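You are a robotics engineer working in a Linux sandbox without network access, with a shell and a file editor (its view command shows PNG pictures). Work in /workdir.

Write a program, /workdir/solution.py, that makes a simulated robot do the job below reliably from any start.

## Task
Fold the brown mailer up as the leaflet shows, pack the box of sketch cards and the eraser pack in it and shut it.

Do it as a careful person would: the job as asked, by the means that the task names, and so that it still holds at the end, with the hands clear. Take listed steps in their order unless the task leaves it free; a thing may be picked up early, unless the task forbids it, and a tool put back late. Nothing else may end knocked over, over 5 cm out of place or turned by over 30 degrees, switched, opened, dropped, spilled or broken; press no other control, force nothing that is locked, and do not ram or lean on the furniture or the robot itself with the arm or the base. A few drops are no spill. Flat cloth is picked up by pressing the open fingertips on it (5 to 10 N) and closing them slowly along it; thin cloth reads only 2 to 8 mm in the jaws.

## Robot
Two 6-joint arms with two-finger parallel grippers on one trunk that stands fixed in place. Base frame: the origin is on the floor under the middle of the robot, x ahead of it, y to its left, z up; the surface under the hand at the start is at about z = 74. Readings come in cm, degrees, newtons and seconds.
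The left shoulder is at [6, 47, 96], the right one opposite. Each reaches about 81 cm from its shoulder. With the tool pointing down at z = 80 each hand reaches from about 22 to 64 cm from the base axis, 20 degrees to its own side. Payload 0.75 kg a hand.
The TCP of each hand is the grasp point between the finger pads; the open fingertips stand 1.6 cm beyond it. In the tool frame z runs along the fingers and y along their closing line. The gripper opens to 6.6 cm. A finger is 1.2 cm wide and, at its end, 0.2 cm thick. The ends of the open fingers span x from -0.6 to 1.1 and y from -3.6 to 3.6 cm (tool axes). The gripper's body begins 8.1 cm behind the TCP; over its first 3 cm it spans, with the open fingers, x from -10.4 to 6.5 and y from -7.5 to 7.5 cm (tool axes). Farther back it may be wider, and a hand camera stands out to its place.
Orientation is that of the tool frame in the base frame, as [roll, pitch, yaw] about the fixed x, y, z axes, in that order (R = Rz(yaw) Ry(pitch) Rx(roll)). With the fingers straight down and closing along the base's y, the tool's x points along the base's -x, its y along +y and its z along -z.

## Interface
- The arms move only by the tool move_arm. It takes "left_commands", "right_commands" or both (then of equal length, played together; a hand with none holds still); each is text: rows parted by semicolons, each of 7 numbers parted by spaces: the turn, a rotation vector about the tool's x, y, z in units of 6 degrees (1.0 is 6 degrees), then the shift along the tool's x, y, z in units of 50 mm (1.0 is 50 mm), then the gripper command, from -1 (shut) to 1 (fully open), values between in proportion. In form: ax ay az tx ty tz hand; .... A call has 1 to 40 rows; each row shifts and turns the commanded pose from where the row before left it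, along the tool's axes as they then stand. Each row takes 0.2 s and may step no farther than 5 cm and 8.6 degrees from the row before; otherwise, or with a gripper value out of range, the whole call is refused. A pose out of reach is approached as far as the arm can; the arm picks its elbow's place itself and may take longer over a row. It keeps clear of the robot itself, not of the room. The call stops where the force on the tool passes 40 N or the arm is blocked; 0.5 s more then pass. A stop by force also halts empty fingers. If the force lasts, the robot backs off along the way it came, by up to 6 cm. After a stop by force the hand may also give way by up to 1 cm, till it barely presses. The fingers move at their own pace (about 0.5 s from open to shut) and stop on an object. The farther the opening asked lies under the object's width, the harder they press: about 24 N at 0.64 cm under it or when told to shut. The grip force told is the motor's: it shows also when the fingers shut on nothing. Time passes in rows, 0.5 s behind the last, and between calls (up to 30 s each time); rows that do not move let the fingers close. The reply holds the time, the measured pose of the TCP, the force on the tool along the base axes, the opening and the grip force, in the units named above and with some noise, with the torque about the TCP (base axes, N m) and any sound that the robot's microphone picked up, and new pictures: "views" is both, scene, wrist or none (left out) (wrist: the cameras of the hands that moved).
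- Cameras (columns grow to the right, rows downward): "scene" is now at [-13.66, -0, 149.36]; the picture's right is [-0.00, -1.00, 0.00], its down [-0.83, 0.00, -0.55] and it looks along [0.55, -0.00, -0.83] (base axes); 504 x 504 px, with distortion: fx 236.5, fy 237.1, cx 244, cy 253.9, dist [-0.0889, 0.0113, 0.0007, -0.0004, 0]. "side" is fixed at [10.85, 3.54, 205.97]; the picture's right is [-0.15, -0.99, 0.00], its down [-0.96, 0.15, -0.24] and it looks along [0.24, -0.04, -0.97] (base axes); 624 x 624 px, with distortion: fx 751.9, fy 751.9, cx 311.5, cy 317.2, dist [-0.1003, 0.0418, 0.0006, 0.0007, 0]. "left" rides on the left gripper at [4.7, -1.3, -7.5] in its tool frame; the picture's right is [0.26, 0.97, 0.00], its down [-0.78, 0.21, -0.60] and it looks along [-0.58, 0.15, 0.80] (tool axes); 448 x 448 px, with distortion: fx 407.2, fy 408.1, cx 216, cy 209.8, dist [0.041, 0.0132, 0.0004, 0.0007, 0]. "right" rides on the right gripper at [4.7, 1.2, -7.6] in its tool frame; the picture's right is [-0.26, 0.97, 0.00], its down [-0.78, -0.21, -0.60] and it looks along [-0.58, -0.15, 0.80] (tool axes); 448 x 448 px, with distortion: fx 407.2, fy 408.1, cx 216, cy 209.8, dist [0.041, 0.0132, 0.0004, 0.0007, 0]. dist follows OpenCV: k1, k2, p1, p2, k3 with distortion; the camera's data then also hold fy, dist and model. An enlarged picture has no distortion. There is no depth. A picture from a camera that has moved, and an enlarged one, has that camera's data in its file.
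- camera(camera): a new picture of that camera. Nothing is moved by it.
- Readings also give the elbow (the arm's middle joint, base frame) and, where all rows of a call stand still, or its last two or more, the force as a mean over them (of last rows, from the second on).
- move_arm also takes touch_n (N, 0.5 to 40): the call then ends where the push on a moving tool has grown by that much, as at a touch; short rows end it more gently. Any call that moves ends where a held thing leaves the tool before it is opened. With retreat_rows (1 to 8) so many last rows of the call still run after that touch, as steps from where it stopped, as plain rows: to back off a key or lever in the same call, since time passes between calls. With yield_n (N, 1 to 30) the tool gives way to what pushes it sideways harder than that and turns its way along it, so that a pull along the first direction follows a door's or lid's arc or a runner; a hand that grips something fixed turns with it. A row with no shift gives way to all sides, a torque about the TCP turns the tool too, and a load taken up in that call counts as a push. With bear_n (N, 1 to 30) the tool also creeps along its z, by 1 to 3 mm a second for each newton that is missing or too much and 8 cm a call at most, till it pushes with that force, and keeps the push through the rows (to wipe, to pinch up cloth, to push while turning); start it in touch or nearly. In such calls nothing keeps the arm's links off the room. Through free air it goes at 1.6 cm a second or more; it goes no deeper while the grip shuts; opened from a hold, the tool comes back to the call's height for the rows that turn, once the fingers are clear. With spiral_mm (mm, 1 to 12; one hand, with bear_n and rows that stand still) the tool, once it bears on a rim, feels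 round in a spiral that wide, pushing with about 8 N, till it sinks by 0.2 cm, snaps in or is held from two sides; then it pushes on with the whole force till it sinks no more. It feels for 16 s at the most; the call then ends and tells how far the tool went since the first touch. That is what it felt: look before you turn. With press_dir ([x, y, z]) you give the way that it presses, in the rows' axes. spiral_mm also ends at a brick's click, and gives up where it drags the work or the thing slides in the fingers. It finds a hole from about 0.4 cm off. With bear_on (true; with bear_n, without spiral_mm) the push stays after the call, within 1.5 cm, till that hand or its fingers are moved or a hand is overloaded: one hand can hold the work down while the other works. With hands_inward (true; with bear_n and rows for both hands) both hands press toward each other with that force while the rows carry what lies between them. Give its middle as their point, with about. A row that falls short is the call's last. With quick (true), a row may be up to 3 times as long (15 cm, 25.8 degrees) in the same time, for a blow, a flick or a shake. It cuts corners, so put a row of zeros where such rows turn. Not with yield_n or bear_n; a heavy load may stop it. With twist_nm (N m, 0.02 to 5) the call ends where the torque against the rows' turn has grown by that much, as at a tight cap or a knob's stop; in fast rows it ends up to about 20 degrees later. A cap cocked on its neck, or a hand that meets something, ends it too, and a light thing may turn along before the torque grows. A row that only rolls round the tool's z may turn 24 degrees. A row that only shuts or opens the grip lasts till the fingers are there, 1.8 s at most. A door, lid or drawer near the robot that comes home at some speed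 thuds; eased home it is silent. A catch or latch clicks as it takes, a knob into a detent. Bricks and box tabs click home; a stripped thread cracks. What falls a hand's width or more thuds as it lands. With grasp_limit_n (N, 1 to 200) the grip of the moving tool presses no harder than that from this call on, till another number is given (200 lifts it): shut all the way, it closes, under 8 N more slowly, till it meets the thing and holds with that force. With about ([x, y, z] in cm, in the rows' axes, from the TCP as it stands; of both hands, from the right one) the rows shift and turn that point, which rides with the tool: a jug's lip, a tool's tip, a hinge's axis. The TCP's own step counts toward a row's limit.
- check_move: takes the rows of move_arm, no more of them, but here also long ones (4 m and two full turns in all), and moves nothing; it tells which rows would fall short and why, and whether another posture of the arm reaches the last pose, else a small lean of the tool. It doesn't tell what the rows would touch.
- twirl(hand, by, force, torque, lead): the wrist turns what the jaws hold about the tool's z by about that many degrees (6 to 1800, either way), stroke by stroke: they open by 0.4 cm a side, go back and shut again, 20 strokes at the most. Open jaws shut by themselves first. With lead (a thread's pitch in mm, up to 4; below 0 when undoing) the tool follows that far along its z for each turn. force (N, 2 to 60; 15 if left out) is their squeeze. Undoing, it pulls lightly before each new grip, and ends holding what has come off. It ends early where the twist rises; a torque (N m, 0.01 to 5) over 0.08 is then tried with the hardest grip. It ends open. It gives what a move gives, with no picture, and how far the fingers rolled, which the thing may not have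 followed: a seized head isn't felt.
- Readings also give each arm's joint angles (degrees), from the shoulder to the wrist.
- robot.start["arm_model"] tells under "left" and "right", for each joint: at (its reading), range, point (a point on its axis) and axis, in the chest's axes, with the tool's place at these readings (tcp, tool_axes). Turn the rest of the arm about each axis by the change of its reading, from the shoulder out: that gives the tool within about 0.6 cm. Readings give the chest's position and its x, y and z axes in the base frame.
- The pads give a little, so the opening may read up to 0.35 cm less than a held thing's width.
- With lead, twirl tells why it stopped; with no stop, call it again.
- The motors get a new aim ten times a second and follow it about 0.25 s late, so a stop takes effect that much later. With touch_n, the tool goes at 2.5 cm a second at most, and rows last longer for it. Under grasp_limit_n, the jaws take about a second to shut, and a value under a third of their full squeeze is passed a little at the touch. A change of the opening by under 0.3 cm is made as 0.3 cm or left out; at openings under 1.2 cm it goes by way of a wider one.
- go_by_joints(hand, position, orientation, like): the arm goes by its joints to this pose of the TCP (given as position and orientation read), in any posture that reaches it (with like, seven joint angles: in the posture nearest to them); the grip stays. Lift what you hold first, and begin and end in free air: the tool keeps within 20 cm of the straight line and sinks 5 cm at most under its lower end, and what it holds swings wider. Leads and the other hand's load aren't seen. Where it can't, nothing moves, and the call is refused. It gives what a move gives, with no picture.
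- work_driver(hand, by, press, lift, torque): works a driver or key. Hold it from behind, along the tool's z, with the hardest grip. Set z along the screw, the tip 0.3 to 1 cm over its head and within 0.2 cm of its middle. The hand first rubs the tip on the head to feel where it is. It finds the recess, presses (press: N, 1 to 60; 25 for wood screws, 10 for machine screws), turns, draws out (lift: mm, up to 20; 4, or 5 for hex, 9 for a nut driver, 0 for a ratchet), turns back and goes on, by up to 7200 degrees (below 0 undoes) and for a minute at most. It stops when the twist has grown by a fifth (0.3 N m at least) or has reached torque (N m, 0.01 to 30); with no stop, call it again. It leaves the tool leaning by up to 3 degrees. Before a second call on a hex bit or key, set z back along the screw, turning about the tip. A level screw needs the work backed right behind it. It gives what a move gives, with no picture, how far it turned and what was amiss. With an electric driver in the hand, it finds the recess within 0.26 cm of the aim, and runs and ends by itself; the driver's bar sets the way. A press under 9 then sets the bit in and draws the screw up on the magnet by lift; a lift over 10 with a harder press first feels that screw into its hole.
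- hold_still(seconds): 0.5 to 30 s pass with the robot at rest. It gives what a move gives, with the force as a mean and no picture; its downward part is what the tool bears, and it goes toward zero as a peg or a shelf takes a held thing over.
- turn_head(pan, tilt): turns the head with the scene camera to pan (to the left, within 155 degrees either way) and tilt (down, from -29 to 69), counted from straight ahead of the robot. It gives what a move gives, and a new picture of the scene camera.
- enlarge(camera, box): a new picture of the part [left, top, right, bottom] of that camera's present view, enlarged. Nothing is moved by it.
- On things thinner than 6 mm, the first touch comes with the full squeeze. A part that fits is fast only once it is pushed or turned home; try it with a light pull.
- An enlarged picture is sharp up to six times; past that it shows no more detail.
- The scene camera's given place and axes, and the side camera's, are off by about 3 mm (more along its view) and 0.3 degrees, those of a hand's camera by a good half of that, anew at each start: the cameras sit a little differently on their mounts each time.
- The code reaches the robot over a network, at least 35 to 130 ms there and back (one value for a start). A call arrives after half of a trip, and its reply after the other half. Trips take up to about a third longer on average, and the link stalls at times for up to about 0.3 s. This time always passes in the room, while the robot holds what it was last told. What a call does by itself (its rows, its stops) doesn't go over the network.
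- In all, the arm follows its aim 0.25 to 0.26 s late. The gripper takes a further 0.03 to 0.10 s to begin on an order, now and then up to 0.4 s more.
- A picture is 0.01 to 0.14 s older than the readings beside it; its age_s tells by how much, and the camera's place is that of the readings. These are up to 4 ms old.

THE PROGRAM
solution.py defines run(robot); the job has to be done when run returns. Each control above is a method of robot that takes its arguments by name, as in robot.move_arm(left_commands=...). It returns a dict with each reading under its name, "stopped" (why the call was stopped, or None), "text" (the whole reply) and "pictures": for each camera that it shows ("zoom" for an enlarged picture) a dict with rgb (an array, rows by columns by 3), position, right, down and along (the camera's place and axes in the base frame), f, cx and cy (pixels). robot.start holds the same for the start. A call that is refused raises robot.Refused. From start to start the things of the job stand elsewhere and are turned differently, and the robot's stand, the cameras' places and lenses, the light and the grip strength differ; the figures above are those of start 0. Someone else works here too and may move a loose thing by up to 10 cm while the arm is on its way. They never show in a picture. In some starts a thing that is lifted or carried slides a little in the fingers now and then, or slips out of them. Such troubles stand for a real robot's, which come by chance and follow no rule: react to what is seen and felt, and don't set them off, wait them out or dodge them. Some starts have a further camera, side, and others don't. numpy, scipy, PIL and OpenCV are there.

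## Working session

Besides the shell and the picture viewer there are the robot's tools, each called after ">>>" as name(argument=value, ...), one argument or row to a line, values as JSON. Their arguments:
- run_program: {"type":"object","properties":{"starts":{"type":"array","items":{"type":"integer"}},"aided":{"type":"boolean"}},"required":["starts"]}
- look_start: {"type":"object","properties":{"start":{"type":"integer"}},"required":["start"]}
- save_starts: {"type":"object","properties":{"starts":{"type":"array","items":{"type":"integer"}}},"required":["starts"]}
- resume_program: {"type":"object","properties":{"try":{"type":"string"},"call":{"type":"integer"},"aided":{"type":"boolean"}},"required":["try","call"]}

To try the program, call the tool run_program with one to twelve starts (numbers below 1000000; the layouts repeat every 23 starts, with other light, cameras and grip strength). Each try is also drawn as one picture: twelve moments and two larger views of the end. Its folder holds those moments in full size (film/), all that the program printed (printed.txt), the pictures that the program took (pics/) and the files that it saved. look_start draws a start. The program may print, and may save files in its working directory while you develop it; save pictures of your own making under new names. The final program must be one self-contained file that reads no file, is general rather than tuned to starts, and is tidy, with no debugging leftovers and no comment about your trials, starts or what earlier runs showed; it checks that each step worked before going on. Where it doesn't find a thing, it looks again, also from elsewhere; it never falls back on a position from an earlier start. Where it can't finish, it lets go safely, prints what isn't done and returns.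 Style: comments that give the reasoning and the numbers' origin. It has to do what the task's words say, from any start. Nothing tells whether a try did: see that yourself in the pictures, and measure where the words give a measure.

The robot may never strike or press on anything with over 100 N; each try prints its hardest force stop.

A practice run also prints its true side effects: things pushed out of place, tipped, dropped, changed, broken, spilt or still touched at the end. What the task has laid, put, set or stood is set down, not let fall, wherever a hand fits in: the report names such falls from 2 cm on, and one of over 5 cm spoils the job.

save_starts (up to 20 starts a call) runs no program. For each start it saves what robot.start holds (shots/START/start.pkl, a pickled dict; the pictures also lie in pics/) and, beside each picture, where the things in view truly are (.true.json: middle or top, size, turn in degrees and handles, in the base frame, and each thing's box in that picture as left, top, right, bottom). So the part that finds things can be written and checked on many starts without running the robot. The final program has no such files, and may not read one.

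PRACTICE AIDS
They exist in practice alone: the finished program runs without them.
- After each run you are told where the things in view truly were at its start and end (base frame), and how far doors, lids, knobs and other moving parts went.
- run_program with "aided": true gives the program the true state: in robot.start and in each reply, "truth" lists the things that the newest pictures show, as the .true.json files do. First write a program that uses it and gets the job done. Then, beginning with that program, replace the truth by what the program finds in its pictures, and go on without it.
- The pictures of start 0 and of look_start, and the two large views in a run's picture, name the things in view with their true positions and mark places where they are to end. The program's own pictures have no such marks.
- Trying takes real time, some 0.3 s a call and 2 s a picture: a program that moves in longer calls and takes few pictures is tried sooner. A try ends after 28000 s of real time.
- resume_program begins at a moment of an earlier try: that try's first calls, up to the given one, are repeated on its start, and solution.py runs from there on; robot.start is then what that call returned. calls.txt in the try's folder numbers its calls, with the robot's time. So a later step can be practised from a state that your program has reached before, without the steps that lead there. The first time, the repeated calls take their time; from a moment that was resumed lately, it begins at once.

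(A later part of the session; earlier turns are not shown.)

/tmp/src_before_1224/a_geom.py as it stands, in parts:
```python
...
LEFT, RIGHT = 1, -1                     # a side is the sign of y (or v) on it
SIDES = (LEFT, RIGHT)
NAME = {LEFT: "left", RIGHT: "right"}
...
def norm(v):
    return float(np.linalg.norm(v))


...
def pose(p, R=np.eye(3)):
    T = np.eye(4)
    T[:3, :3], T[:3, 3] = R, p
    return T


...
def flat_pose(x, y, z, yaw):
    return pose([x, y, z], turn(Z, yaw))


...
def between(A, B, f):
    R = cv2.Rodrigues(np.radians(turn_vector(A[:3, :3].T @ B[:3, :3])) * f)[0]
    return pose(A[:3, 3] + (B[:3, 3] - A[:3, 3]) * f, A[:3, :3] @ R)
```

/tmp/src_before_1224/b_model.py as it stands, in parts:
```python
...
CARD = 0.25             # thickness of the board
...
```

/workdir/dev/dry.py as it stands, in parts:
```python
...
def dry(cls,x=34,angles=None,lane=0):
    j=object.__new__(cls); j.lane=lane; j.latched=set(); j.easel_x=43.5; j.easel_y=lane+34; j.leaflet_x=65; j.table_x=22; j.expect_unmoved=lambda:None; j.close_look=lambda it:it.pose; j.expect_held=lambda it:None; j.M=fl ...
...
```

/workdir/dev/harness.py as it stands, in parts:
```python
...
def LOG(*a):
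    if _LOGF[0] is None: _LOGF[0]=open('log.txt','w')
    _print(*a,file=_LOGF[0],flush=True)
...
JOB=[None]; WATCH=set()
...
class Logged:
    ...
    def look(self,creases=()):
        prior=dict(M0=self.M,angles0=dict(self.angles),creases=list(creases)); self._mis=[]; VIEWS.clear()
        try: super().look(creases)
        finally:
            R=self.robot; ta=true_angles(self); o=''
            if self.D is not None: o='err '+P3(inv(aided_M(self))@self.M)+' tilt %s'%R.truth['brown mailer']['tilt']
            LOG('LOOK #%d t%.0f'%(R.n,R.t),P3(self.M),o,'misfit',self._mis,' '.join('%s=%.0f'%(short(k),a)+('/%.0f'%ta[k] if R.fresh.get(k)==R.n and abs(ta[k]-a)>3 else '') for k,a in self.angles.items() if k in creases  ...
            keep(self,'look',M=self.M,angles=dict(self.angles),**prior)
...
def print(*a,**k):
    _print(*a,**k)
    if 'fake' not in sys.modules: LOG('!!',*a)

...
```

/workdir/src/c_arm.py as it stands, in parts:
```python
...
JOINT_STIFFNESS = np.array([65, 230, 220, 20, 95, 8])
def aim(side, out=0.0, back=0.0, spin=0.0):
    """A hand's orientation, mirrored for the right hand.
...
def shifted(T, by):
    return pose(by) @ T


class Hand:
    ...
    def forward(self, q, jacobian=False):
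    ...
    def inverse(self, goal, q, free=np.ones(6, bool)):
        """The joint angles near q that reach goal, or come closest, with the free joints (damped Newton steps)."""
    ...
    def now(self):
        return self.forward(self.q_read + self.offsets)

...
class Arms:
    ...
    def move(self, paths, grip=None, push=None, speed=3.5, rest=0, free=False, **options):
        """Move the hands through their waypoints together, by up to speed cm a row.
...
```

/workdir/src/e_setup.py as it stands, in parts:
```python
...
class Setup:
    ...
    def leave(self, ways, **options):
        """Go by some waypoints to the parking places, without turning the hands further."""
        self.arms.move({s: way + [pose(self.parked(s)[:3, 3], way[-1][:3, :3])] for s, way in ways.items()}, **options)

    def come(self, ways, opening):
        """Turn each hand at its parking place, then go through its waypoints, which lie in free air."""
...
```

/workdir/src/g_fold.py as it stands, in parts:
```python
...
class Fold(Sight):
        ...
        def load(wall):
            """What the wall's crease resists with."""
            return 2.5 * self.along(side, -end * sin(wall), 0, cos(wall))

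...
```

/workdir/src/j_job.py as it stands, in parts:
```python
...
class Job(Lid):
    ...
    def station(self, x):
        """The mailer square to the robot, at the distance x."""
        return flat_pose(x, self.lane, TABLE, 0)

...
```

```bash
cd /workdir; for r in 087_start92 087_start93 087_start75 082_start72 074_start51; do echo $r; grep -A9 "==== stage 3" runs/$r/log.txt | cut -c1-170; done; cat dev/mk.sh; sed -n 1,200p dev/harness.py 2>/dev/null | head -150; ls dev
```

```text
087_start92
==== stage 3
  #55 come:934<drag | l 3.9 13.1 1.2 lag 0.1 -0.1 0.1 F -0 0 1 o0.00 | r 4.0 -13.0 1.5 lag -0.0 0.0 -0.2 F 1 -0 1 o0.00
  #57 drag:1331<bring | l 4.0 13.0 0.3 lag -0.0 -0.0 -0.0 F 0 1 11 o0.00 | r 3.9 -13.1 0.3 lag 0.1 0.1 -0.0 F -1 -4 13 o0.00
  #58 drag:1333<bring | l 2.3 12.9 0.3 lag -0.7 -1.1 -0.0 F 6 1 4 o0.00 | r 8.1 -12.6 0.3 lag 1.1 -0.4 -0.0 F -7 -3 13 o0.00
  #59 drag:1337<bring | l 1.6 11.9 0.3 lag -0.7 -1.2 -0.0 F 4 3 3 o0.00 | r 9.3 -13.0 0.2 lag 1.0 -0.5 0.0 F -6 -1 11 o0.00
  #60 leave:927<drag | l -8.7 28.9 30.4 lag -0.0 0.0 -0.4 F 1 0 -3 o0.00 | r 6.8 -22.7 30.1 lag 0.3 -0.0 -0.1 F 0 -0 -4 o0.00
LOOK #61 t114 (32.92 -4.98 -1.9) err (-0.03 0.03 -0.0) tilt 0 misfit [0.0] 
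  #62 come:934<hold | l 8.2 6.2 1.3 lag 0.1 -0.2 0.2 F -2 1 2 o3.04
  #64 hold:958<pry_ear | l 8.3 6.0 0.5 lag -0.0 0.0 -0.2 F -4 5 22 o3.04
  #65 come:934<pry_ear | r 7.8 -12.9 1.4 lag 0.2 -0.1 -0.0 F 1 0 2 o4.24
087_start93
==== stage 3
  #67 come:934<drag | l 3.5 13.2 1.2 lag 0.5 -0.2 0.0 F -2 3 1 o0.00 | r 3.9 -13.0 1.1 lag 0.1 -0.0 0.2 F 1 0 1 o0.00
  #69 drag:1331<bring | l 3.8 13.0 0.2 lag 0.2 -0.0 0.0 F -7 10 15 o0.00 | r 3.8 -13.0 0.3 lag 0.2 0.0 -0.0 F -2 -2 11 o0.00
  #70 drag:1333<bring | l -0.4 21.4 0.3 lag -0.5 -0.0 -0.0 F 4 -4 5 o0.00 | r -1.3 -5.2 0.3 lag -0.4 0.5 -0.0 F 4 -1 2 o0.00
  #71 drag:1337<bring | l -0.7 21.8 0.3 lag -0.8 -0.5 -0.0 F 5 -3 4 o0.00 | r -1.8 -4.8 0.3 lag -0.5 0.6 -0.0 F 5 -2 4 o0.00
  #72 drag:1337<bring | l -0.8 21.8 0.3 lag -1.2 -0.9 -0.0 F -2 6 6 o0.00 | r -1.8 -4.7 0.3 lag -0.6 0.7 -0.0 F 4 -2 2 o0.00
  #73 leave:927<drag | l -6.4 41.1 30.3 lag 0.1 -0.0 -0.3 F 0 -1 -3 o0.00 | r -8.1 -13.1 30.3 lag 0.1 0.1 -0.3 F -1 2 -3 o0.00
LOOK #74 t143 (35.00 -6.25 0.5) err (0.02 -0.07 0.1) tilt 0 misfit [0.2] 
  #75 come:934<hold | l 8.5 6.0 1.2 lag -0.2 0.0 0.2 F -0 -0 2 o2.97
  #77 hold:958<pry_ear | l 8.4 5.9 0.4 lag -0.1 0.1 -0.2 F -2 2 22 o3.00
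087_start75
==== stage 3
  #54 come:934<drag | l 3.8 13.1 1.1 lag 0.2 -0.1 0.1 F -0 1 2 o0.00 | r 4.0 -13.0 1.4 lag 0.0 -0.0 -0.1 F 0 1 2 o0.00
  #56 drag:1331<bring | l 3.8 13.1 0.2 lag 0.2 -0.1 0.0 F -7 3 14 o0.00 | r 3.9 -13.2 0.2 lag 0.1 0.2 0.0 F -2 -1 10 o0.00
  #57 drag:1333<bring | l 0.0 15.8 0.3 lag -0.5 -0.4 -0.0 F 6 -2 2 o0.00 | r 6.5 -9.8 0.2 lag 0.5 0.3 0.0 F -6 -8 13 o0.00
  #58 drag:1337<bring | l -0.5 15.8 0.3 lag -0.6 -0.7 -0.0 F 7 -0 3 o0.00 | r 6.8 -9.5 0.2 lag 0.7 0.1 0.0 F -6 -6 13 o0.00
  #59 drag:1337<bring | l -0.5 15.8 0.3 lag -0.8 -1.0 -0.0 F 5 1 4 o0.00 | r 6.8 -9.5 0.2 lag 0.8 -0.1 0.0 F -2 2 9 o0.00
  #60 leave:927<drag | l -10.5 27.3 30.2 lag 0.1 -0.0 -0.2 F -1 -0 -3 o0.00 | r 5.4 -24.5 30.3 lag -0.0 0.0 -0.3 F 0 0 -2 o0.00
LOOK #61 t107 (34.49 -0.05 -3.0) err (0.01 -0.04 0.3) tilt 0 misfit [1.2] 
  #62 come:934<hold | l 8.2 6.0 1.3 lag 0.1 0.0 0.2 F -0 -0 2 o2.99
  #64 hold:958<pry_ear | l 8.2 6.0 0.5 lag 0.1 0.0 -0.2 F -3 2 22 o2.99
082_start72
==== stage 3
  #52 come:934<drag | l 4.0 12.9 1.2 lag 0.0 0.1 0.1 F 1 2 2 o0.00 | r 4.2 -13.1 1.2 lag -0.2 0.1 0.1 F 0 1 2 o0.00
  #54 drag:1326<bring | l 3.9 12.9 0.2 lag 0.1 0.1 0.0 F -3 -0 9 o0.00 | r 4.1 -13.0 0.4 lag -0.1 0.0 -0.2 F -0 -1 10 o0.00
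  #55 drag:1328<bring | l -2.9 14.9 0.3 lag -0.1 -0.4 -0.0 F 5 1 2 o0.00 | r 9.4 -7.8 0.4 lag 1.1 0.0 -0.1 F -6 -8 16 o0.00
  #56 drag:1332<bring | l -3.2 14.6 0.3 lag 0.0 -0.6 -0.0 F 6 1 2 o0.00 | r 10.4 -7.5 0.4 lag 1.4 -0.2 -0.1 F -5 -5 12 o0.00
  #57 drag:1332<bring | l -3.2 14.1 0.3 lag 0.1 -0.3 -0.0 F -4 2 4 o0.00 | r 11.0 -7.8 0.4 lag 1.1 -0.2 -0.1 F -2 5 5 o0.00
  #58 leave:927<drag | l -15.6 23.2 30.3 lag 0.2 0.1 -0.3 F 0 -1 -2 o0.00 | r 12.5 -23.0 30.1 lag 0.2 0.2 -0.1 F -0 1 -2 o0.00
LOOK #59 t116 (34.22 0.04 -6.1) err (0.01 -0.01 -0.2) tilt 0 misfit [0.6] 
  #60 come:934<drag | l 3.9 13.0 1.4 lag 0.1 0.0 -0.1 F 0 -1 2 o0.00 | r 3.8 -13.0 1.3 lag 0.2 0.0 -0.1 F 1 -0 2 o0.00
  #62 drag:1326<bring | l 3.9 13.0 0.2 lag 0.1 -0.0 0.0 F -3 2 8 o0.00 | r 3.7 -13.1 0.4 lag 0.3 0.1 -0.1 F -2 -4 15 o0.00
074_start51
==== stage 3
  #63 come:911<drag | l 3.7 13.2 1.0 lag 0.3 -0.2 0.3 F -2 -0 1 o0.00 | r 3.7 -13.1 1.1 lag 0.3 0.1 0.1 F -1 -2 2 o0.00
  #65 drag:1303<bring | l 4.0 13.2 0.3 lag 0.0 -0.2 -0.1 F 2 1 9 o0.00 | r 3.6 -13.1 0.2 lag 0.4 0.1 0.0 F 0 -1 12 o0.00
  #66 drag:1305<bring | l -0.3 4.9 0.3 lag -0.3 -1.0 -0.1 F 5 2 4 o0.00 | r 7.5 -20.6 0.3 lag 0.5 -0.1 -0.0 F 1 5 4 o0.00
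  #67 drag:1309<bring | l -0.5 4.4 0.3 lag -0.3 -1.3 -0.1 F 0 5 4 o0.00 | r 7.6 -20.8 0.3 lag 0.4 0.0 -0.1 F -1 4 3 o0.00
  #68 drag:1309<bring | l -0.6 3.9 0.3 lag -0.3 -1.1 -0.1 F -5 7 10 o0.00 | r 7.7 -20.9 0.3 lag 0.3 0.2 -0.0 F -2 -2 6 o0.00
  #69 leave:905<drag | l -10.8 15.4 30.4 lag -0.0 -0.2 -0.4 F 1 0 -1 o0.00 | r 6.8 -35.8 29.9 lag -0.0 -0.1 0.1 F -0 1 -2 o0.00
LOOK #70 t130 (34.39 1.49 -3.2) err (0.00 0.06 -0.1) tilt 0 misfit [1.2] 
  #71 come:911<hold | l 8.3 6.1 1.4 lag 0.0 -0.1 0.0 F 1 -1 2 o2.98
  #73 hold:935<pry_ear | l 8.3 6.1 0.5 lag 0.0 -0.1 -0.2 F -3 3 24 o2.98
#!/bin/bash
# build a development solution.py from src/*, the harness and the experiment on stdin
cd /workdir; cat src/[a-y]_*.py dev/harness.py - > solution.py; python3 -m py_compile solution.py; rm -rf __pycache__
# ---- development harness
import pickle, glob, os, copy, traceback
np.set_printoptions(precision=2, suppress=True, linewidth=200)
TN={'front wall':'front','back wall':'back','lid':'lid'}
for _s in SIDES:
    for _a,_b in (('outer wall','outer'),('wall top','rim'),('inner wall','inner'),('front ear','front ear'),('back ear','back ear'),('lid wing','wing')): TN[NAME[_s]+' '+_a]=(_b,_s)
def short(n): return n if isinstance(n,str) else ''.join(w[0] for w in n[0].split()).upper()+{'outer':'u','rim':'m','inner':'n','wing':'g'}.get(n[0],'')+'LR'[n[1]<0].lower()
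class Tap:
    def __init__(s,robot,n=0):
        s._r=robot; s.start=robot.start; s.Refused=robot.Refused; s.n=n; s.truth={}; s.fresh={}; s.t=0; s.note(robot.start)
    def note(s,r):
        s.t=r.get('t',s.t)
        for t in r.get('truth') or []:
            n=t['name'].replace('brown mailer ',''); n=TN.get(n,'tuck' if 'tuck' in n else n); s.truth[n]=t; s.fresh[n]=s.n
        if r.get('stopped') or 'heard' in r.get('text',''): LOG('   keys',[k for k in r if not k.startswith(('left_','right_'))])
        if 'text' in r:
            for l in r['text'].split('\n'):
                if l and not l.startswith(('left_','right_','left joints','right joints','t:','chest','head','picture')) and 'it has an f' not in l and 'stops so far' not in l and 'truth' not in l: LOG('   >>',l[:200])
    def __getattr__(s,name):
        def f(**k):
            s.n+=1; r=getattr(s._r,name)(**k); s.note(r); return r
        return f
_LOGF=[None]; _print=print
def LOG(*a):
    if _LOGF[0] is None: _LOGF[0]=open('log.txt','w')
    _print(*a,file=_LOGF[0],flush=True)
def true_M(job):
    t=job.robot.truth['brown mailer']; return flat_pose(t['centre'][0],t['centre'][1],74.,t['yaw']+90)
def true_angles(job): return {k:v['now'] for k,v in job.robot.truth.items() if 'now' in v}
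def T(job,label='',cam='scene',half=20):
    if cam=='scene': job.zoom(apply(job.M,[2,0,3]),half)
    elif cam=='side':
        c=View(job.side_pic); Q=apply(inv(c.given),apply(job.M,[2,0,3])); x,y=c.pixels(Q); d=half/Q[2]*c.f[0]
        job.robot.enlarge(camera='side',box=[int(x-d),int(y-d),int(x+d),int(y+d)])
    elif cam: job.robot.camera(camera=cam)
    R=job.robot; t=R.truth.get('brown mailer')
    if t: LOG('T#%d'%R.n,label,t['centre'],t['yaw']+90,'tilt',t['tilt'],' '.join('%s=%.0f%s'%(short(k),v['now'],'' if R.fresh[k]==R.n else '?') for k,v in sorted(R.truth.items(),key=lambda kv:str(kv[0])) if 'now' in v and abs(v['now'])>.5))
def S(job,*sides):
    for s in sides:
        h=job.arms[s]; Mi=inv(job.M)
        LOG('  #%d'%job.robot.n,NAME[s][0],'at',(Mi@h.now)[:3,3],'lag',Mi[:3,:3]@h.lag,'F',Mi[:3,:3]@h.force,'o',h.width,'w%d'%h.q_read[4])
def save(job,name):
    r=job.robot; job.__dict__.pop('_mis',0); job.robot=job.arms.robot=None
    pickle.dump((to_plain(job.__dict__),r.n,r.truth),open('state_%s.pkl'%name,'wb')); job.robot=job.arms.robot=r
    LOG('saved',name,'call',r.n,'t',r.t)
def to_plain(o):
    if isinstance(o,dict): return {k:to_plain(v) for k,v in o.items()}
    if isinstance(o,(list,tuple)): return type(o)(to_plain(v) for v in o)
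    if type(o).__name__ in globals() and hasattr(o,'__dict__'): return {'__cls__':type(o).__name__,'d':to_plain(o.__dict__)}
    return o
def from_plain(o):
    if isinstance(o,dict):
        if '__cls__' in o:
            x=object.__new__(globals()[o['__cls__']]); x.__dict__=from_plain(o['d']); return x
        return {k:from_plain(v) for k,v in o.items()}
    if isinstance(o,(list,tuple)): return type(o)(from_plain(v) for v in o)
    return o
def load(robot,cls,run,name):
    d,n,truth=pickle.load(open(glob.glob('/workdir/runs/%s*/state_%s.pkl'%(run,name))[0],'rb'))
    job=object.__new__(cls); job.__dict__=from_plain(d); job.robot=job.arms.robot=Tap(robot,n)
    job.arms.__dict__.setdefault('adrift',job.arms.__dict__.pop('stopped',{1,-1})); job.arms.__dict__.setdefault('cramped',False)
    for h in job.arms.hands.values(): h.__dict__.setdefault('barred',[])
    for k,v in truth.items(): job.robot.truth.setdefault(k,v); job.robot.fresh.setdefault(k,0)
    return job
def fresh(robot,cls):
    job=cls(Tap(robot)); return job
T_=T
def noted(job,angles): return lambda f:f
def Q(job,s,label=''):
    h=job.arms[s]; LOG('  q',label,h.q_read.astype(int),'err',h.q_goal-h.q_read,'way',h.way.round(0).astype(int),'lag',h.lag,'F',h.force)
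def truth_pose(job):
    R=job.robot; A=[];B=[]; F=panel_frames(true_angles(job))
    for k,t in R.truth.items():
        if 'pivot' in t and R.fresh[k]==R.n and k in PANELS and (PANELS[k].parent=='floor' or k[0] in('rim','inner') and abs(R.truth.get(('outer',k[1]),{}).get('now',99))<5):
            A.append(apply(F[PANELS[k].parent],PANELS[k].hinge)[:2]); B.append(t['pivot'][:2])
    t=R.truth['brown mailer']; A=np.array(A+[[0,0]]); B=np.array(B+[t['centre'][:2]])
    f=lambda x:np.r_[(A@turn(Z,x[2])[:2,:2].T+x[:2]-B).ravel()/.04,(x[2]-t['yaw']-90)/.3]
    return least_squares(f,[*t['centre'][:2],t['yaw']+90],loss='soft_l1').x
def sync(job,label='',off=(-.67,0,-.45)):
    T(job,label); x=truth_pose(job)+off; job.M=flat_pose(x[0],x[1],74,x[2]); job.angles=true_angles(job)
def true_item(job,name,off=(-.67,0)):
    t=job.robot.truth[name]; return flat_pose(t['centre'][0]+off[0],t['centre'][1]+off[1],74,t['yaw'])

# ---- automatic log of the moves
import sys
JOB=[None]; WATCH=set()
_move=Arms.move
def logged_move(self,paths,grip=None,push=None,**k):
    fr=sys._getframe(1); names=[]
    while fr and len(names)<2:
        if fr.f_code.co_name not in('<lambda>','step','until','logged_move'): names.append((fr.f_code.co_name,fr.f_lineno))
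        fr=fr.f_back
    job=JOB[0]
    try: return _move(self,paths,grip,push,**k)
    finally:
        if job is not None and not getattr(job,'dry',0):
            Mi=inv(job.M) if job.M is not None else np.eye(4); o=''
            for s in SIDES:
                if s in paths or s in (grip or {}) or s in (push or {}):
                    h=self[s]; f=lambda v,d:' '.join('%.*f'%(d,x) for x in v)
                    o+=' | %s %s lag %s F %s o%.2f'%(NAME[s][0],f((Mi@h.now)[:3,3],1),f(Mi[:3,:3]@h.lag,1),f(Mi[:3,:3]@h.force,0),h.width)
            LOG('  #%d %s:%d<%s%s'%(job.robot.n,*names[0],names[1][0],o))
            if names[0][0] in WATCH or names[1][0] in WATCH and names[0][0] not in('leave','come'): T(job,'')
Arms.move=logged_move
DATA=[]
def pack_view(v): return dict(png=cv2.imencode('.png',v.rgb)[1],f=v.f,centre=v.centre,dist=v.dist,given=v.given,pose=v.pose)
def keep(job,kind,**more):
    """a record for working on the vision offline"""
    R=job.robot; DATA.append(dict(kind=kind,n=R.n,views=[pack_view(v) for v in VIEWS],hands=[(h.now,h.opening) for h in job.arms.hands.values()],
        truth=copy.deepcopy(R.truth),fresh=dict(R.fresh),D=getattr(job,'D',None),palettes={k:dict(vars(p)) for k,p in job.palettes.items()},**more))
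    pickle.dump(DATA[-1],open('data2.pkl','ab')); DATA.clear(); VIEWS.clear()
VIEWS=[]
TRUE_NAME={RIGHT:'box of sketch cards',LEFT:'eraser pack'}
def aided_M(job):
    x=truth_pose(job); return job.D@flat_pose(x[0],x[1],74,x[2])
def aided_item(job,item):
    t=job.robot.truth[TRUE_NAME[item.side]]; return job.D@flat_pose(t['centre'][0],t['centre'][1],t['foot_top_z'][0],t['yaw'])
def P3(T): return '(%.2f %.2f %.1f)'%(T[0,3],T[1,3],yaw_of(T))
class Logged:
    """uses no truth; logs it where there is some"""
    def zoom(self,*a):
        v=super().zoom(*a); VIEWS.append(v); return v
    def hand_view(self,*a):
        v=super().hand_view(*a); VIEWS.append(v); return v
    def prepare(self):
        super().prepare(); self.D=None
        if self.robot.truth: x=truth_pose(self); self.D=self.M@inv(flat_pose(x[0],x[1],74,x[2])); LOG('D',P3(self.D))
        LOG('M',P3(self.M),'easel %.1f %.1f leaflet %.1f table %.1f'%(self.easel_x,self.easel_y,self.leaflet_x,self.table_x))
        for s in SIDES: LOG('offsets',self.arms[s].offsets,'mount',self.arms[s].mount[:3,3])
        for k,p in self.palettes.items(): LOG('palette',k,np.array(list(vars(p).values()))*[100,100,1,100,100])
        keep(self,'prepare',M=self.M)
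    def misfit(self,*a):
        m=super().misfit(*a); self._mis=getattr(self,'_mis',[])+[round(float(m),1)]; return m
    def look(self,creases=()):
        prior=dict(M0=self.M,angles0=dict(self.angles),creases=list(creases)); self._mis=[]; VIEWS.clear()
        try: super().look(creases)
        finally:
            R=self.robot; ta=true_angles(self); o=''
            if self.D is not None: o='err '+P3(inv(aided_M(self))@self.M)+' tilt %s'%R.truth['brown mailer']['tilt']
            LOG('LOOK #%d t%.0f'%(R.n,R.t),P3(self.M),o,'misfit',self._mis,' '.join('%s=%.0f'%(short(k),a)+('/%.0f'%ta[k] if R.fresh.get(k)==R.n and abs(ta[k]-a)>3 else '') for k,a in self.angles.items() if k in creases or abs(a-prior['angles0'][k])>3 or R.fresh.get(k)==R.n and abs(ta[k]-a)>7))
            keep(self,'look',M=self.M,angles=dict(self.angles),**prior)
    def expect_unmoved(self):
        VIEWS.clear()
        try: super().expect_unmoved()
        finally:
            if VIEWS:
                if self.D is not None and norm((aided_M(self)-self.M)[:3,3])>.5: LOG('UNMOVED? true',P3(aided_M(self)),'taken',P3(self.M))
                keep(self,'unmoved',M=self.M,angles=dict(self.angles))
    def find(self,item):
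        VIEWS.clear()
an1.py
an2.py
an3.py
an4.py
an5.py
brief.sh
cal.pkl
data.py
dry.py
dry_all.py
exp_lid.py
exp_pack.py
exp_shut.py
fake.py
final.sh
flatfit.py
harness.py
layouts.py
lib0.py
lib1.py
lid.sh
log.sh
mk.sh
model.py
mont.py
plan.py
rect.py
show.py
sub.py
vt.py
```

```bash
cd /workdir; cat dev/dry.py | head -40; cat dev/fake.py | head -60; cat /tmp/J.py; sed -n 150,200p dev/harness.py
```

```text
#!/usr/bin/env python3
"""dry.py <<EOF ... script using j ... EOF : runs the program's motions with ideal arms and reports tight places."""
import sys; sys.path.insert(0,'/workdir/dev'); import fake,numpy as np,cv2,traceback,pickle
G=fake.source(); globals().update({k:v for k,v in G.items() if k[0]!='_'})
NOTES=[]; SHOTS=[]; OBST={}; ONLY=[]
def noted(job,angles):
    def deco(f):
        def g(*a,**k):
            T=f(*a,**k); NOTES.append((T,angles(*a,**k))); return T
        return g
    return deco
G['noted']=noted
for n in ('S','T_','T','LOG','sync'): globals()[n]=G[n]=lambda *a,**k:None
def hand_cloud(T,o,k=3): return np.vstack([apply(P,fake.PARTS[a]['S'][::k]) for a,P in fake.part_poses(T,o).items()])
def card_gaps(M,ang,T,o):
    F=panel_frames(ang); PP=fake.part_poses(T,o); out={}; c=apply(T,[0,0,-11])
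    tips=[apply(T,[0,sg*o/2,0]) for sg in (1,-1)]
    for n in F:
        W=apply(M@F[n],fake.panel_samples(G,n)); W=W[np.linalg.norm(W-c,axis=1)<15]
        if not len(W): continue
        for a,P in PP.items():
            V=W[np.linalg.norm(W-tips[a=='f-'],axis=1)>1.7] if a[0]=='f' else W
            if len(V):
                d=fake.sd(a,P,V).min()-.125
                if d<(.1 if a[0]=='f' else 1.0): out[short(n)+'/'+(a[0] if a[0]=='f' else a)]=min(d,out.get(short(n)+'/'+a[0],9))
    return out
class DryArms(Arms):
    def __init__(s,job):
        s.job=job; s.hands=fake.hands(G); s.quiet=False; s.carrying=False; s.adrift=set(); s.cramped=False
        for k,h in s.hands.items():
            A=job.parked(k); h.q_goal=h.q_read=h.inverse(A,h.at); h.opening=h.width=OPEN; h.sag=np.zeros(6)
    def play(s,rows,options):
        rows={k:[x[:2] for x in r] for k,r in rows.items()}; n=len(next(iter(rows.values()))); bad={}
        def low(key,v,i):
            if v<bad.get(key,(99,))[0]: bad[key]=(v,i)
        for i in range(n):
            for k,r in rows.items():
                h=s[k]; T,o=r[i]; q=h.inverse(T,h.q_goal); t=NAME[k][0]+':'
                if np.abs(q-h.q_goal).max()>22: low(t+'jump',-np.abs(q-h.q_goal).max(),i)
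                h.q_goal=h.q_read=q; h.opening=o; h.width=max(o,getattr(s,'held',.25))
"""Offline stand-in: ideal kinematics, joint limits, clearances, drawings."""
import sys,glob,pickle,numpy as np,cv2
from scipy.spatial import ConvexHull, cKDTree
def _box(x,y,z): return np.array([[a,b,c] for a in x for b in y for c in z],float)
def _finger(sg):
    P=[]
    for z,x0,x1,y0,y1 in ((0,-.6,.6,0,.2),(-5.3,-2.25,1.95,.42,2.4),(-6.6,-2.85,2.6,.55,2.6),(-9,-2.1,1.9,.55,2.6)):
        P+=list(_box((x0,x1),(sg*y0,sg*y1),(z,)))
    return np.array(P)
def _hull(P):
    h=ConvexHull(P); S=[]
    for s in h.simplices:
        a,b,c=P[s]; n=int(max(np.linalg.norm(a-b),np.linalg.norm(a-c),np.linalg.norm(b-c))/.7)+1
        S+=[a+(b-a)*i/n+(c-a)*k/n for i in range(n+1) for k in range(n+1-i)]
    S=np.array(S); S=S[np.unique(np.round(S/.35).astype(int),axis=0,return_index=True)[1]]
    return dict(P=P,eq=h.equations,S=np.vstack([S,P]),tri=h.simplices)
PARTS={'f+':_hull(_finger(1)),'f-':_hull(_finger(-1)),'rail':_hull(np.vstack([_box((-1.9,1.9),(-7.5,7.5),(-8.9,-11.7)),_box((-3.9,2.9),(-2.2,2.2),(-10.2,-12))])),
 'd405':_hull(np.array([[x,y,z] for z,x in ((-11.2,-10.5),(-13.7,-11.7),(-15.6,-7.3),(-15,-3.8),(-13,-3.8),(-12.6,-6.5)) for y in (-2.2,2.2)])),
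 'cam':_hull(np.array([[x,y,z] for z,x in ((-8.6,5.4),(-9.8,6.4),(-11,4.7),(-9.8,3.8)) for y in (-2.4,2.4)])),
 'wrist':_hull(np.array([[3.8*np.cos(a),3.8*np.sin(a),z] for a in np.arange(8)*np.pi/4 for z in (-12,-24)]))}
def part_poses(T,o):
    out={}
    for n in PARTS:
        D=np.eye(4); D[1,3]={'f+':o/2,'f-':-o/2}.get(n,0); out[n]=T@D
    return out
def _ap(T,P): return P@T[:3,:3].T+T[:3,3]
def sd(n,T,W):
    Q=(W-T[:3,3])@T[:3,:3]; e=PARTS[n]['eq']; return (Q@e[:,:3].T+e[:,3]).max(1)
def hand_hand(Ta,oa,Tb,ob):
    A,B=part_poses(Ta,oa),part_poses(Tb,ob); best=(99,)
    for a in A:
        W=_ap(A[a],PARTS[a]['S'][::2])
        for b in B:
            if np.linalg.norm(W.mean(0)-_ap(B[b],PARTS[b]['P']).mean(0))>20: continue
            d=sd(b,B[b],W).min()
            if d<best[0]: best=(round(float(d),1),a,b)
    return best
def hand_room(T,o):
    best=(99,); fb=99
    for a,P in part_poses(T,o).items():
        W=_ap(P,PARTS[a]['S'])
        pl=np.maximum(W[:,0]-18.3,W[:,2]-82.2).min()
        if pl<best[0]: best=(round(float(pl),1),a,'plate')
        t=W[:,2].min()-74
        if a[0]!='f' and t<best[0]: best=(round(float(t),1),a,'table')
    return best
_PS={}
def panel_samples(G,name):
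    if name not in _PS:
        o=G['PANELS'][name].outline; lo,hi=o.min(0),o.max(0)
        P=[(u,v) for u in np.arange(lo[0],hi[0],.4) for v in np.arange(lo[1],hi[1],.4) if cv2.pointPolygonTest(o.astype(np.float32),(float(u),float(v)),False)>=0]
        for a,b in zip(o,np.roll(o,-1,0)):
            n=int(np.linalg.norm(a-b)/.2)+1; P+=[a+(b-a)*i/n for i in range(n)]
        _PS[name]=np.c_[np.array(P),np.full(len(P),.125)]
    return _PS[name]
def hand_card(G,M,ang,T,o,lim=.6):
    F=G['panel_frames'](ang); out=[]
    PP=part_poses(T,o)
    for n in F:
        W=_ap(M@F[n],panel_samples(G,n))
class J(Logged,Job):
    def follow(self):
        b=self.M; super().follow(); LOG('FOLLOW',P3(b),P3(self.M),'err',P3(inv(aided_M(self))@self.M) if self.D is not None else '')
        VIEWS.clear()
        try: super().find(item); LOG('FIND',item.name,P3(item.pose),'in M',P3(inv(self.M)@item.pose),'edge'*item.on_edge,'true %s tilt %s'%(P3(aided_item(self,item)),self.robot.truth[TRUE_NAME[item.side]]['tilt']) if self.D is not None else '')
        finally: keep(self,'find',side=item.side,A=item.pose,M=self.M,angles=dict(self.angles))
    def close_look(self,item):
        VIEWS.clear(); A=None
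        try: A=super().close_look(item); LOG('CLOSE',P3(inv(item.pose)@A)); return A
        finally: keep(self,'close',side=item.side,A0=item.pose,A=A,on_edge=item.on_edge)
def play_stages(job,first=0,last=99):
    JOB[0]=job
    for k,(_,stage) in list(enumerate(job.stages()))[first:last+1]:
        LOG('==== stage',k)
        try: stage()
        except Trouble as e: print('NOT DONE:',e); return
        save(job,'s%d'%k)
    print('all done, t=%.0f'%job.robot.t)

def print(*a,**k):
    _print(*a,**k)
    if 'fake' not in sys.modules: LOG('!!',*a)

def load_at(robot,cls,run,name,n):
    """the job as it was after the look that ended at call n"""
    job=load(robot,cls,run,name); f=open(glob.glob('/workdir/runs/%s*/data2.pkl'%run)[0],'rb')
    while True:
        r=pickle.load(f)
        if r['kind']=='look' and r['n']==n: break
    job.M,job.angles=r['M'],r['angles']; job.robot.n=n
    s=job.robot._r.hold_still(seconds=0.5)
    for h in job.arms.hands.values(): h.read(s); h.opening=h.width; h.adopt(h.forward(h.q_read+h.sag))
    return job
```

```bash
cd /workdir; python3 dev/dry.py <<'EOF'
h=j.arms[LEFT]
for p,lag in (((37.5,8,74.2),(-.7,-.8,.1)),((37.5,8,74.2),(-.7,-1.1,0)),((38,13,74.2),(-.5,-.4,0)),((38,18.5,74.2),(1.1,0,0)),((38,18.5,74.2),(1.3,.6,0))):
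    T=pose(p,aim(LEFT,18,0,0)); q=h.inverse(T,h.q_goal); _,Jc=h.forward(q,True); Jv=Jc[:3]/100
    C=Jv@np.diag(1/JOINT_STIFFNESS)@Jv.T*100
    print(p,'q',q.round(0)); print(C.round(3)); print('extra push on the world',np.linalg.solve(C,lag).round(1))
EOF
```

```text
Traceback (most recent call last):
  File "/workdir/dev/dry.py", line 77, in <module>
    exec(sys.stdin.read())
    ~~~~^^^^^^^^^^^^^^^^^^
  File "<string>", line 1, in <module>
NameError: name 'j' is not defined
```

```bash
cd /workdir; sed -n 40,80p dev/dry.py; cat /tmp/margins.py
```

```text
                h.q_goal=h.q_read=q; h.opening=o; h.width=max(o,getattr(s,'held',.25))
                reach=norm(T[:3,3]-21.55*T[:3,2]-[6,k*47,96]); m=np.minimum(q-h.limits[:,0],h.limits[:,1]-q)
                if reach>57.5: low(t+'reach',58.5-reach,i)
                if m.min()<10: low(t+'limit%d'%(m.argmin()+1),m.min(),i)
                if q[4]<15: low(t+'pitch',q[4],i)
            if s.quiet or (i%2 and i<n-1): continue
            ang=dict(s.job.angles)
            for k,r in rows.items():
                if NOTES:
                    d=[norm(N[:3,3]-r[i][0][:3,3])+norm(N[:3,:3]-r[i][0][:3,:3]) for N,_ in NOTES]
                    if min(d)<1: ang.update(NOTES[int(np.argmin(d))][1])
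            for k,h in s.hands.items():
                T,o=h.goal,h.opening; t=NAME[k][0]+':'
                if k in rows or ang!=s.job.angles:
                    for key,v in card_gaps(s.job.M,ang,T,o).items(): low(t+key,v,i)
                if k in rows:
                    d,a,w=fake.hand_room(T,o)
                    if d<(1.5 if w=='plate' else .8): low(t+w+'/'+a,d,i)
                    if OBST:
                        W=hand_cloud(T,o)
                        for nm,(B,size) in OBST.items():
                            d=(np.abs(apply(inv(B),W)-[0,0,size[2]/2])-np.array(size)/2).max(1).min()
                            if d<3: low(t+nm,d,i)
            hh=fake.hand_hand(s[1].goal,s[1].opening,s[-1].goal,s[-1].opening)
            if hh[0]<2.5: low('HH/%s/%s'%hh[1:],hh[0],i)
            s.last=ang
        if ONLY: bad={k:v for k,v in bad.items() if any(o in k for o in ONLY)}
        if bad:
            fr=[f for f in traceback.extract_stack() if f.name not in('move','play','<module>','logged_move')]
            print('%s:%s<%s [%d]'%(fr[-1].name if fr else '',(fr[-1].lineno if fr else 0),fr[-2].name if len(fr)>1 else '',n),' '.join('%s=%.1f@%d'%(k,*v) for k,v in bad.items()))
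        return {'stopped':None}
    def take(s,reply,moved): pass
class Dummy:
    def __getattr__(s,n): return lambda **k:{}
def dry(cls,x=34,angles=None,lane=0):
    j=object.__new__(cls); j.lane=lane; j.latched=set(); j.easel_x=43.5; j.easel_y=lane+34; j.leaflet_x=65; j.table_x=22; j.expect_unmoved=lambda:None; j.close_look=lambda it:it.pose; j.expect_held=lambda it:None; j.M=flat_pose(x,lane,74,0); j.angles={**{n:0. for n in PANELS if n!='floor'},**(angles or {})}; j.arms=DryArms(j); j.robot=Dummy(); j.dry=True; return j
def snap(j,ang=None): SHOTS.append((j.M,{**j.angles,**(ang or {})},[(h.goal,h.opening) for h in j.arms.hands.values()]))
exec(sys.stdin.read())
if SHOTS: cv2.imwrite('/workdir/pics/m.png',np.vstack([fake.draw(G,M,a,h,size=300) for M,a,h in SHOTS])[...,::-1])
import collections,itertools
RES=collections.defaultdict(dict); CUR=[None]
class Q(DryArms):
    def play(s,rows,options):
        fr=[f for f in traceback.extract_stack() if f.name not in('move','play','<module>','logged_move','<lambda>','go','sweep','swing','come','leave','hold','unhold','pinch','hold_floor','hold_rim')]
        for k,r in rows.items():
            h=s[k]
            for T,o,_ in r:
                q=h.inverse(T,h.q_goal); h.q_goal=h.q_read=q; h.opening=o; h.width=max(o,getattr(s,'held',.25))
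                m=np.minimum(q-h.limits[:,0],h.limits[:,1]-q); reach=60-norm(T[:3,3]-21.55*T[:3,2]-[6,k*47,96])
                P=apply(T,BODY); pl=np.maximum(P[:,0]-PLATE_X,P[:,2]-PLATE_TOP).min()
                for key,v in [('j%d'%(i+1),m[i]) for i in range(6)]+[('reach',reach),('pitch',q[4]),('plate',pl)]:
                    key=NAME[k][0]+key; d=RES[CUR[0]]
                    if v<d.get(key,(99,))[0]: d[key]=(v,CUR[1])
        return {'stopped':None}
CUR.append(None)
up={'back':90,'front':90}; ears={**up,**{(n+' ear',s):90 for n in('front','back') for s in SIDES}}
tray={**ears,**{(n,s):90 for n in('outer','rim','inner') for s in SIDES}}
E=lambda a,**k:{**up,**{(n+' ear',s):a for n in('front','back') for s in SIDES}}
steps_=[('pry back',33,{},lambda j:j.pry_ear(RIGHT,'back')),('raise back',33,{},lambda j:j.raise_wall(RIGHT,'back')),
 ('set back',33,{'back':72},lambda j:j.set_wall('back',j.station(35.5))),('pry front',39.5,{'back':90},lambda j:j.pry_ear(RIGHT,'front')),
 ('raise front',39.5,{'back':90},lambda j:j.raise_wall(RIGHT,'front')),('set front',39.5,{'back':90,'front':72},lambda j:j.set_wall('front',j.station(39.5)))]
for s in SIDES:
    steps_+=[('hold_floor '+NAME[s],39.5,up,lambda j,s=s:j.hold_floor(s))]
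    for n in END: steps_+=[('ear %s %s'%(n,NAME[s]),39.5,E(-22),lambda j,s=s,n=n:j.fold_ear(s,n))]
    steps_+=[('lift '+NAME[s],39.5,ears,lambda j,s=s:j.lift_side(s)),('roll '+NAME[s],39.5,{**ears,('outer',s):37},lambda j,s=s:j.roll_side(s))]
steps_+=[('bend_flap',39.5,tray,lambda j:j.bend_flap(RIGHT)),('wings_in',39.5,{**tray,'tuck':57},lambda j:j.wings_in(SHUTTING_PLACE))]
for name,x,ang,f in steps_:
    for lane in (0,-5.5):
        for dx,dy,yaw in ((0,0,0),(-1.3,1,4),(-1.3,-1,-4),(1.3,1,-4),(1.3,-1,4),(-1.3,-1,4),(-1.3,1,-4)):
            j=dry(Job,x,ang,lane); j.arms=Q(j); j.M=moved(j.M,[dx,dy,yaw]); CUR[:]=name+(' nominal' if dx==0 else ''),(lane,dx,dy,yaw)
            try: f(j)
            except Trouble as e: print(name,e)
for n,d in RES.items():
    o=' '.join('%s=%.1f%s'%(k,v,c if 'nominal' not in n else '(%s)'%c[0]) for k,(v,c) in d.items() if v<{'r':1.5,'p':2.5 if 'plate' in k else 10,'j':6}[k[1]])
    if o: print(n,':',o)
```

```bash
cd /workdir; python3 dev/dry.py <<'EOF'
j=dry(Job); h=j.arms[LEFT]
for p,lag in (((37.5,8,74.2),(-.7,-.8,.1)),((37.5,8,74.2),(-.7,-1.1,0)),((38,13,74.2),(-.5,-.4,0)),((38,18.5,74.2),(1.1,0,0)),((38,18.5,74.2),(1.3,.6,0))):
    T=pose(p,aim(LEFT,18,0,0)); q=h.inverse(T,h.q_goal); _,Jc=h.forward(q,True); Jv=Jc[:3]/100
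    C=Jv@np.diag(1/JOINT_STIFFNESS)@Jv.T*100
    print(p,'q',q.round(0)); print(C.round(3)); print('extra push on the world',np.linalg.solve(C,lag).round(1))
EOF
```

```text
(37.5, 8, 74.2) q [46. 39. 94. 22. 35. 29.]
[[ 0.34  0.15  0.06]
 [ 0.15  0.27 -0.09]
 [ 0.06 -0.09  0.15]]
extra push on the world [-0.6 -3.  -0.9]
(37.5, 8, 74.2) q [46. 39. 94. 22. 35. 29.]
[[ 0.34  0.15  0.06]
 [ 0.15  0.27 -0.09]
 [ 0.06 -0.09  0.15]]
extra push on the world [ 2.1 -7.  -5.2]
(38, 13, 74.2) q [ 40.  35. 103.  26.  33.  19.]
[[ 0.29  0.12  0.07]
 [ 0.12  0.26 -0.08]
 [ 0.07 -0.08  0.13]]
extra push on the world [-1.5 -0.7  0.3]
(38, 18.5, 74.2) q [ 34.  31. 111.  30.  31.   9.]
[[ 0.25  0.09  0.07]
 [ 0.09  0.25 -0.07]
 [ 0.07 -0.07  0.11]]
extra push on the world [ 9.2 -5.9 -9.6]
(38, 18.5, 74.2) q [ 34.  31. 111.  30.  31.   9.]
[[ 0.25  0.09  0.07]
 [ 0.09  0.25 -0.07]
 [ 0.07 -0.07  0.11]]
extra push on the world [ 7.6 -2.  -6.2]
```

```bash
cd /workdir; cat > /tmp/dragJ.py <<'EOF'
class J(Logged,Job):
    def drag2(self, goal, N=7, mu=0.0, out=18, back=0, u=4):
        def spot(s): return pose([u, s * 13, CARD], aim(s, out, back, 0))
        track = [between(self.M, goal, f) for f in (0, 0.25, 0.5, 0.75, 1)]
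        ways = {s: [pose((M @ spot(s))[:3, 3], spot(s)[:3, :3]) for M in track] for s in SIDES}
        above = {s: 8*Z for s in SIDES}
        self.come({s: [shifted(ways[s][0], above[s]), shifted(ways[s][0], above[s] / 8)] for s in SIDES}, 0)
        self.arms.move({s: ways[s][:1] * 2 for s in SIDES}, push={s: [0 * Z, -N * Z] for s in SIDES}, speed=0.5)
        ends = {s: ways[s][-1][:3, 3] - self.arms[s].lag for s in SIDES}
        d={s:ways[s][-1][:3,3]-ways[s][0][:3,3] for s in SIDES}
        self.arms.move({s: ways[s][1:] for s in SIDES}, push={s:N*(mu*d[s]/max(1,norm(d[s]))-Z) for s in SIDES}, speed=0.8)
        for _ in range(2):
            miss = {s: np.clip(ends[s] - self.arms[s].now[:3, 3], -1.5, 1.5) * [1, 1, 0] for s in SIDES}
            if max(map(norm, miss.values())) > 0.3:
                self.arms.move({s: shifted(self.arms[s].goal, miss[s]) for s in SIDES}, speed=0.3)
        slack = {s: shifted(self.arms[s].goal, -self.arms[s].lag * [1, 1, 0]) for s in SIDES}
        self.leave({s: [T, T, shifted(T, above[s] / 8), shifted(T, above[s])] for s, T in slack.items()},
                   push={s: [-N * Z, 0 * Z] for s in SIDES})
        before=self.M; self.M = goal; self.look()
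        LOG('RESULT',dict(N=N,mu=mu,out=out,back=back),' '.join('%s want %s got %s'%(NAME[s],d[s][:2],(self.M@spot(s))[:2,3]-(before@spot(s))[:2,3]) for s in SIDES))
def run(robot):
    job=load(robot,J,'087_start96','s2'); JOB[0]=job
    job.drag2(job.station(34),N=12)
    for k in (dict(N=7),dict(N=12),dict(N=7,mu=.6),dict(N=12,mu=.6),dict(N=7,out=5),dict(N=7,out=35),dict(N=4)):
        job.drag2(flat_pose(37.5,-5.5,74,-8),N=9)
        job.drag2(job.station(34),**k)
EOF
dev/mk.sh < /tmp/dragJ.py; ls runs/087_start96; tail -3 runs/087_start96/calls.txt; sed -n 60,64p runs/087_start96/calls.txt | cut -c1-150
```

```text
calls.txt
data2.pkl
film
film.png
log.txt
pics
printed.txt
solution.py
state_s0.pkl
state_s1.pkl
state_s10.pkl
state_s11.pkl
state_s2.pkl
state_s3.pkl
state_s4.pkl
state_s5.pkl
state_s6.pkl
state_s7.pkl
state_s8.pkl
state_s9.pkl
375 1007.4 s move_arm
376 1011.1 s move_arm
377 1011.2 s enlarge
60 119.4 s enlarge
61 120.0 s enlarge
62 120.2 s enlarge
63 127.0 s move_arm
64 127.1 s enlarge
```

>>> resume_program(
  try="087_start96",
  call=62,
  aided=true,
)

```text
start 96: the program ran to its end; ended at 339 s after 119 calls; force stops 0; side effects: none; picture: runs/088_start96/film.png
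truly, at the start (base frame, cm): brown mailer middle [35.9, -5.5, 74.1], turned -121.0 degrees; box of sketch cards middle [50.4, -34.3, 74.9], turned 160.0 degrees; brown mailer inside top [36.2, -5.7, 74.3], turned -121.0 degrees; eraser pack middle [63.7, 12.1, 74.9], turned 114.0 degrees; pencil ledge middle [31.5, 58.0, 75.1], turned -90.0 degrees; easel base middle [45.5, 60.0, 75.0], turned -90.0 degrees; cross rail middle [37.5, 84.5, 76.2], turned -90.0 degrees; easel side middle [52.5, 80.5, 82.1], turned -90.0 degrees; cross rail middle [42.5, 84.5, 76.2], turned -90.0 degrees; brown mailer right back ear middle [37.2, -19.8, 74.1], turned to 0.0 degrees (shut 90.0, open 0.0); slotted rack middle [47.5, 84.5, 74.9], turned -90.0 degrees; brown mailer right outer wall middle [29.8, -15.8, 74.1], turned to -0.0 degrees (shut 90.0, open 0.0); brown mailer right wall top middle [28.3, -18.4, 74.1], turned to 0.0 degrees (shut 90.0, open 0.0); brown mailer right lid wing middle [45.4, -22.9, 74.1], turned to 0.0 degrees (shut 90.0, open 0.0); brown mailer right inner wall middle [26.8, -20.9, 74.1], turned to 0.0 degrees (shut 90.0, open 0.0); brown mailer back wall middle [43.3, -9.9, 74.1], turned to -0.0 degrees (shut 90.0, open 0.0)
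truly, at the end (base frame, cm): brown mailer middle [35.1, -5.7, 74.2], turned -92.0 degrees; box of sketch cards middle [49.6, -43.9, 74.9], turned 154.0 degrees; brown mailer inside top [35.5, -5.7, 74.3], turned -92.0 degrees; eraser pack middle [28.6, 27.1, 74.9], turned 79.0 degrees; stump cup middle [39.0, 36.0, 77.0], turned -80.0 degrees; brown mailer right inner wall middle [34.3, -23.6, 74.2], turned to -0.0 degrees (shut 90.0, open 0.0); brown mailer right wall top middle [34.4, -20.6, 74.2], turned to 0.4 degrees (shut 90.0, open 0.0); brown mailer right outer wall middle [34.6, -17.7, 74.2], turned to -0.0 degrees (shut 90.0, open 0.0); board clip middle [50.8, 29.5, 77.9], turned -90.0 degrees; brown mailer right front ear middle [26.2, -16.9, 74.2], turned to 0.0 degrees (shut 90.0, open 0.0); board clip middle [50.8, 37.5, 77.9], turned -90.0 degrees; brown mailer right back ear middle [43.0, -17.6, 74.2], turned to 0.1 degrees (shut 90.0, open 0.0); brown mailer left inner wall middle [35.8, 12.2, 74.2], turned to -0.0 degrees (shut 90.0, open 0.0); drawing board middle [58.0, 33.5, 82.2], turned -90.0 degrees; brown mailer left wall top middle [35.7, 9.3, 74.2], turned to 0.3 degrees (shut 90.0, open 0.0); board holder middle [54.0, 33.5, 76.0], turned -90.0 degrees
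truly, parts that move: brown mailer right back ear turns from 90 (shut) to 0 (open) degrees: 0 at the start, 0 to 0.1 on the way, 0.1 at the end; brown mailer right outer wall turns from 90 (shut) to 0 (open) degrees: -0 at the start, -0.1 to -0 on the way, -0 at the end; brown mailer right wall top turns from 90 (shut) to 0 (open) degrees: 0 at the start, 0 to 0.4 on the way, 0.4 at the end; brown mailer right lid wing turns from 90 (shut) to 0 (open) degrees: 0 at the start, 0 to 0 on the way, 0 at the end; brown mailer right inner wall turns from 90 (shut) to 0 (open) degrees: 0 at the start, 0 to 0 on the way, -0 at the end; brown mailer back wall turns from 90 (shut) to 0 (open) degrees: -0 at the start, -0 to -0 on the way, 0 at the end; brown mailer left front ear turns from 90 (shut) to 0 (open) degrees: -0 at the start, -0 to -0 on the way, 0 at the end; brown mailer right front ear turns from 90 (shut) to 0 (open) degrees: -0 at the start, -0 to -0 on the way, 0 at the end
```

```bash
cd /workdir; grep -E "RESULT|!!" runs/088*/log.txt
```

```text
RESULT {'N': 12, 'mu': 0.0, 'out': 18, 'back': 0} left want [-7.85  3.52] got [-3.7   3.19] right want [ 5.27 -0.03] got [ 5.43 -0.05]
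RESULT {'N': 9, 'mu': 0.0, 'out': 18, 'back': 0} left want [ 1.12 -0.35] got [ 1.25 -0.34] right want [ 1.48 -0.41] got [ 1.36 -0.36]
RESULT {'N': 7, 'mu': 0.0, 'out': 18, 'back': 0} left want [-5.4   0.67] got [-3.17  0.51] right want [-1.53  0.38] got [-1.3   0.29]
RESULT {'N': 9, 'mu': 0.0, 'out': 18, 'back': 0} left want [ 3.04 -0.52] got [ 1.75 -0.1 ] right want [ 1.42 -0.34] got [ 1.28 -0.06]
RESULT {'N': 12, 'mu': 0.0, 'out': 18, 'back': 0} left want [-3.98  0.26] got [-2.27 -0.03] right want [-1.51  0.15] got [-1.17 -0.12]
RESULT {'N': 9, 'mu': 0.0, 'out': 18, 'back': 0} left want [ 3.56 -0.38] got [2.24 0.08] right want [ 1.31 -0.17] got [1.2  0.16]
RESULT {'N': 7, 'mu': 0.6, 'out': 18, 'back': 0} left want [-3.95  0.22] got [-3.35  0.31] right want [-1.55  0.1 ] got [-1.72  0.21]
RESULT {'N': 9, 'mu': 0.0, 'out': 18, 'back': 0} left want [ 4.67 -0.77] got [ 3.17 -0.41] right want [ 1.83 -0.53] got [ 1.67 -0.32]
RESULT {'N': 12, 'mu': 0.6, 'out': 18, 'back': 0} left want [-3.77  0.32] got [-3.39  0.38] right want [-1.5   0.22] got [-1.67  0.28]
RESULT {'N': 9, 'mu': 0.0, 'out': 18, 'back': 0} left want [ 4.9  -0.74] got [ 3.42 -0.34] right want [ 1.82 -0.49] got [ 1.65 -0.24]
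RESULT {'N': 7, 'mu': 0.0, 'out': 5, 'back': 0} left want [-3.79  0.28] got [-2.22  0.18] right want [-1.48  0.18] got [-1.18  0.11]
RESULT {'N': 9, 'mu': 0.0, 'out': 18, 'back': 0} left want [ 3.7  -0.58] got [2.34 0.  ] right want [ 1.36 -0.36] got [1.21 0.08]
RESULT {'N': 7, 'mu': 0.0, 'out': 35, 'back': 0} left want [-3.9  0.1] got [-2.15 -0.12] right want [-1.5  -0.01] got [-0.91 -0.21]
RESULT {'N': 9, 'mu': 0.0, 'out': 18, 'back': 0} left want [ 3.52 -0.46] got [ 2.28 -0.17] right want [ 1.06 -0.23] got [ 0.84 -0.07]
RESULT {'N': 4, 'mu': 0.0, 'out': 18, 'back': 0} left want [-4.04  0.4 ] got [-2.54  0.39] right want [-1.43  0.27] got [-0.87  0.27]
```

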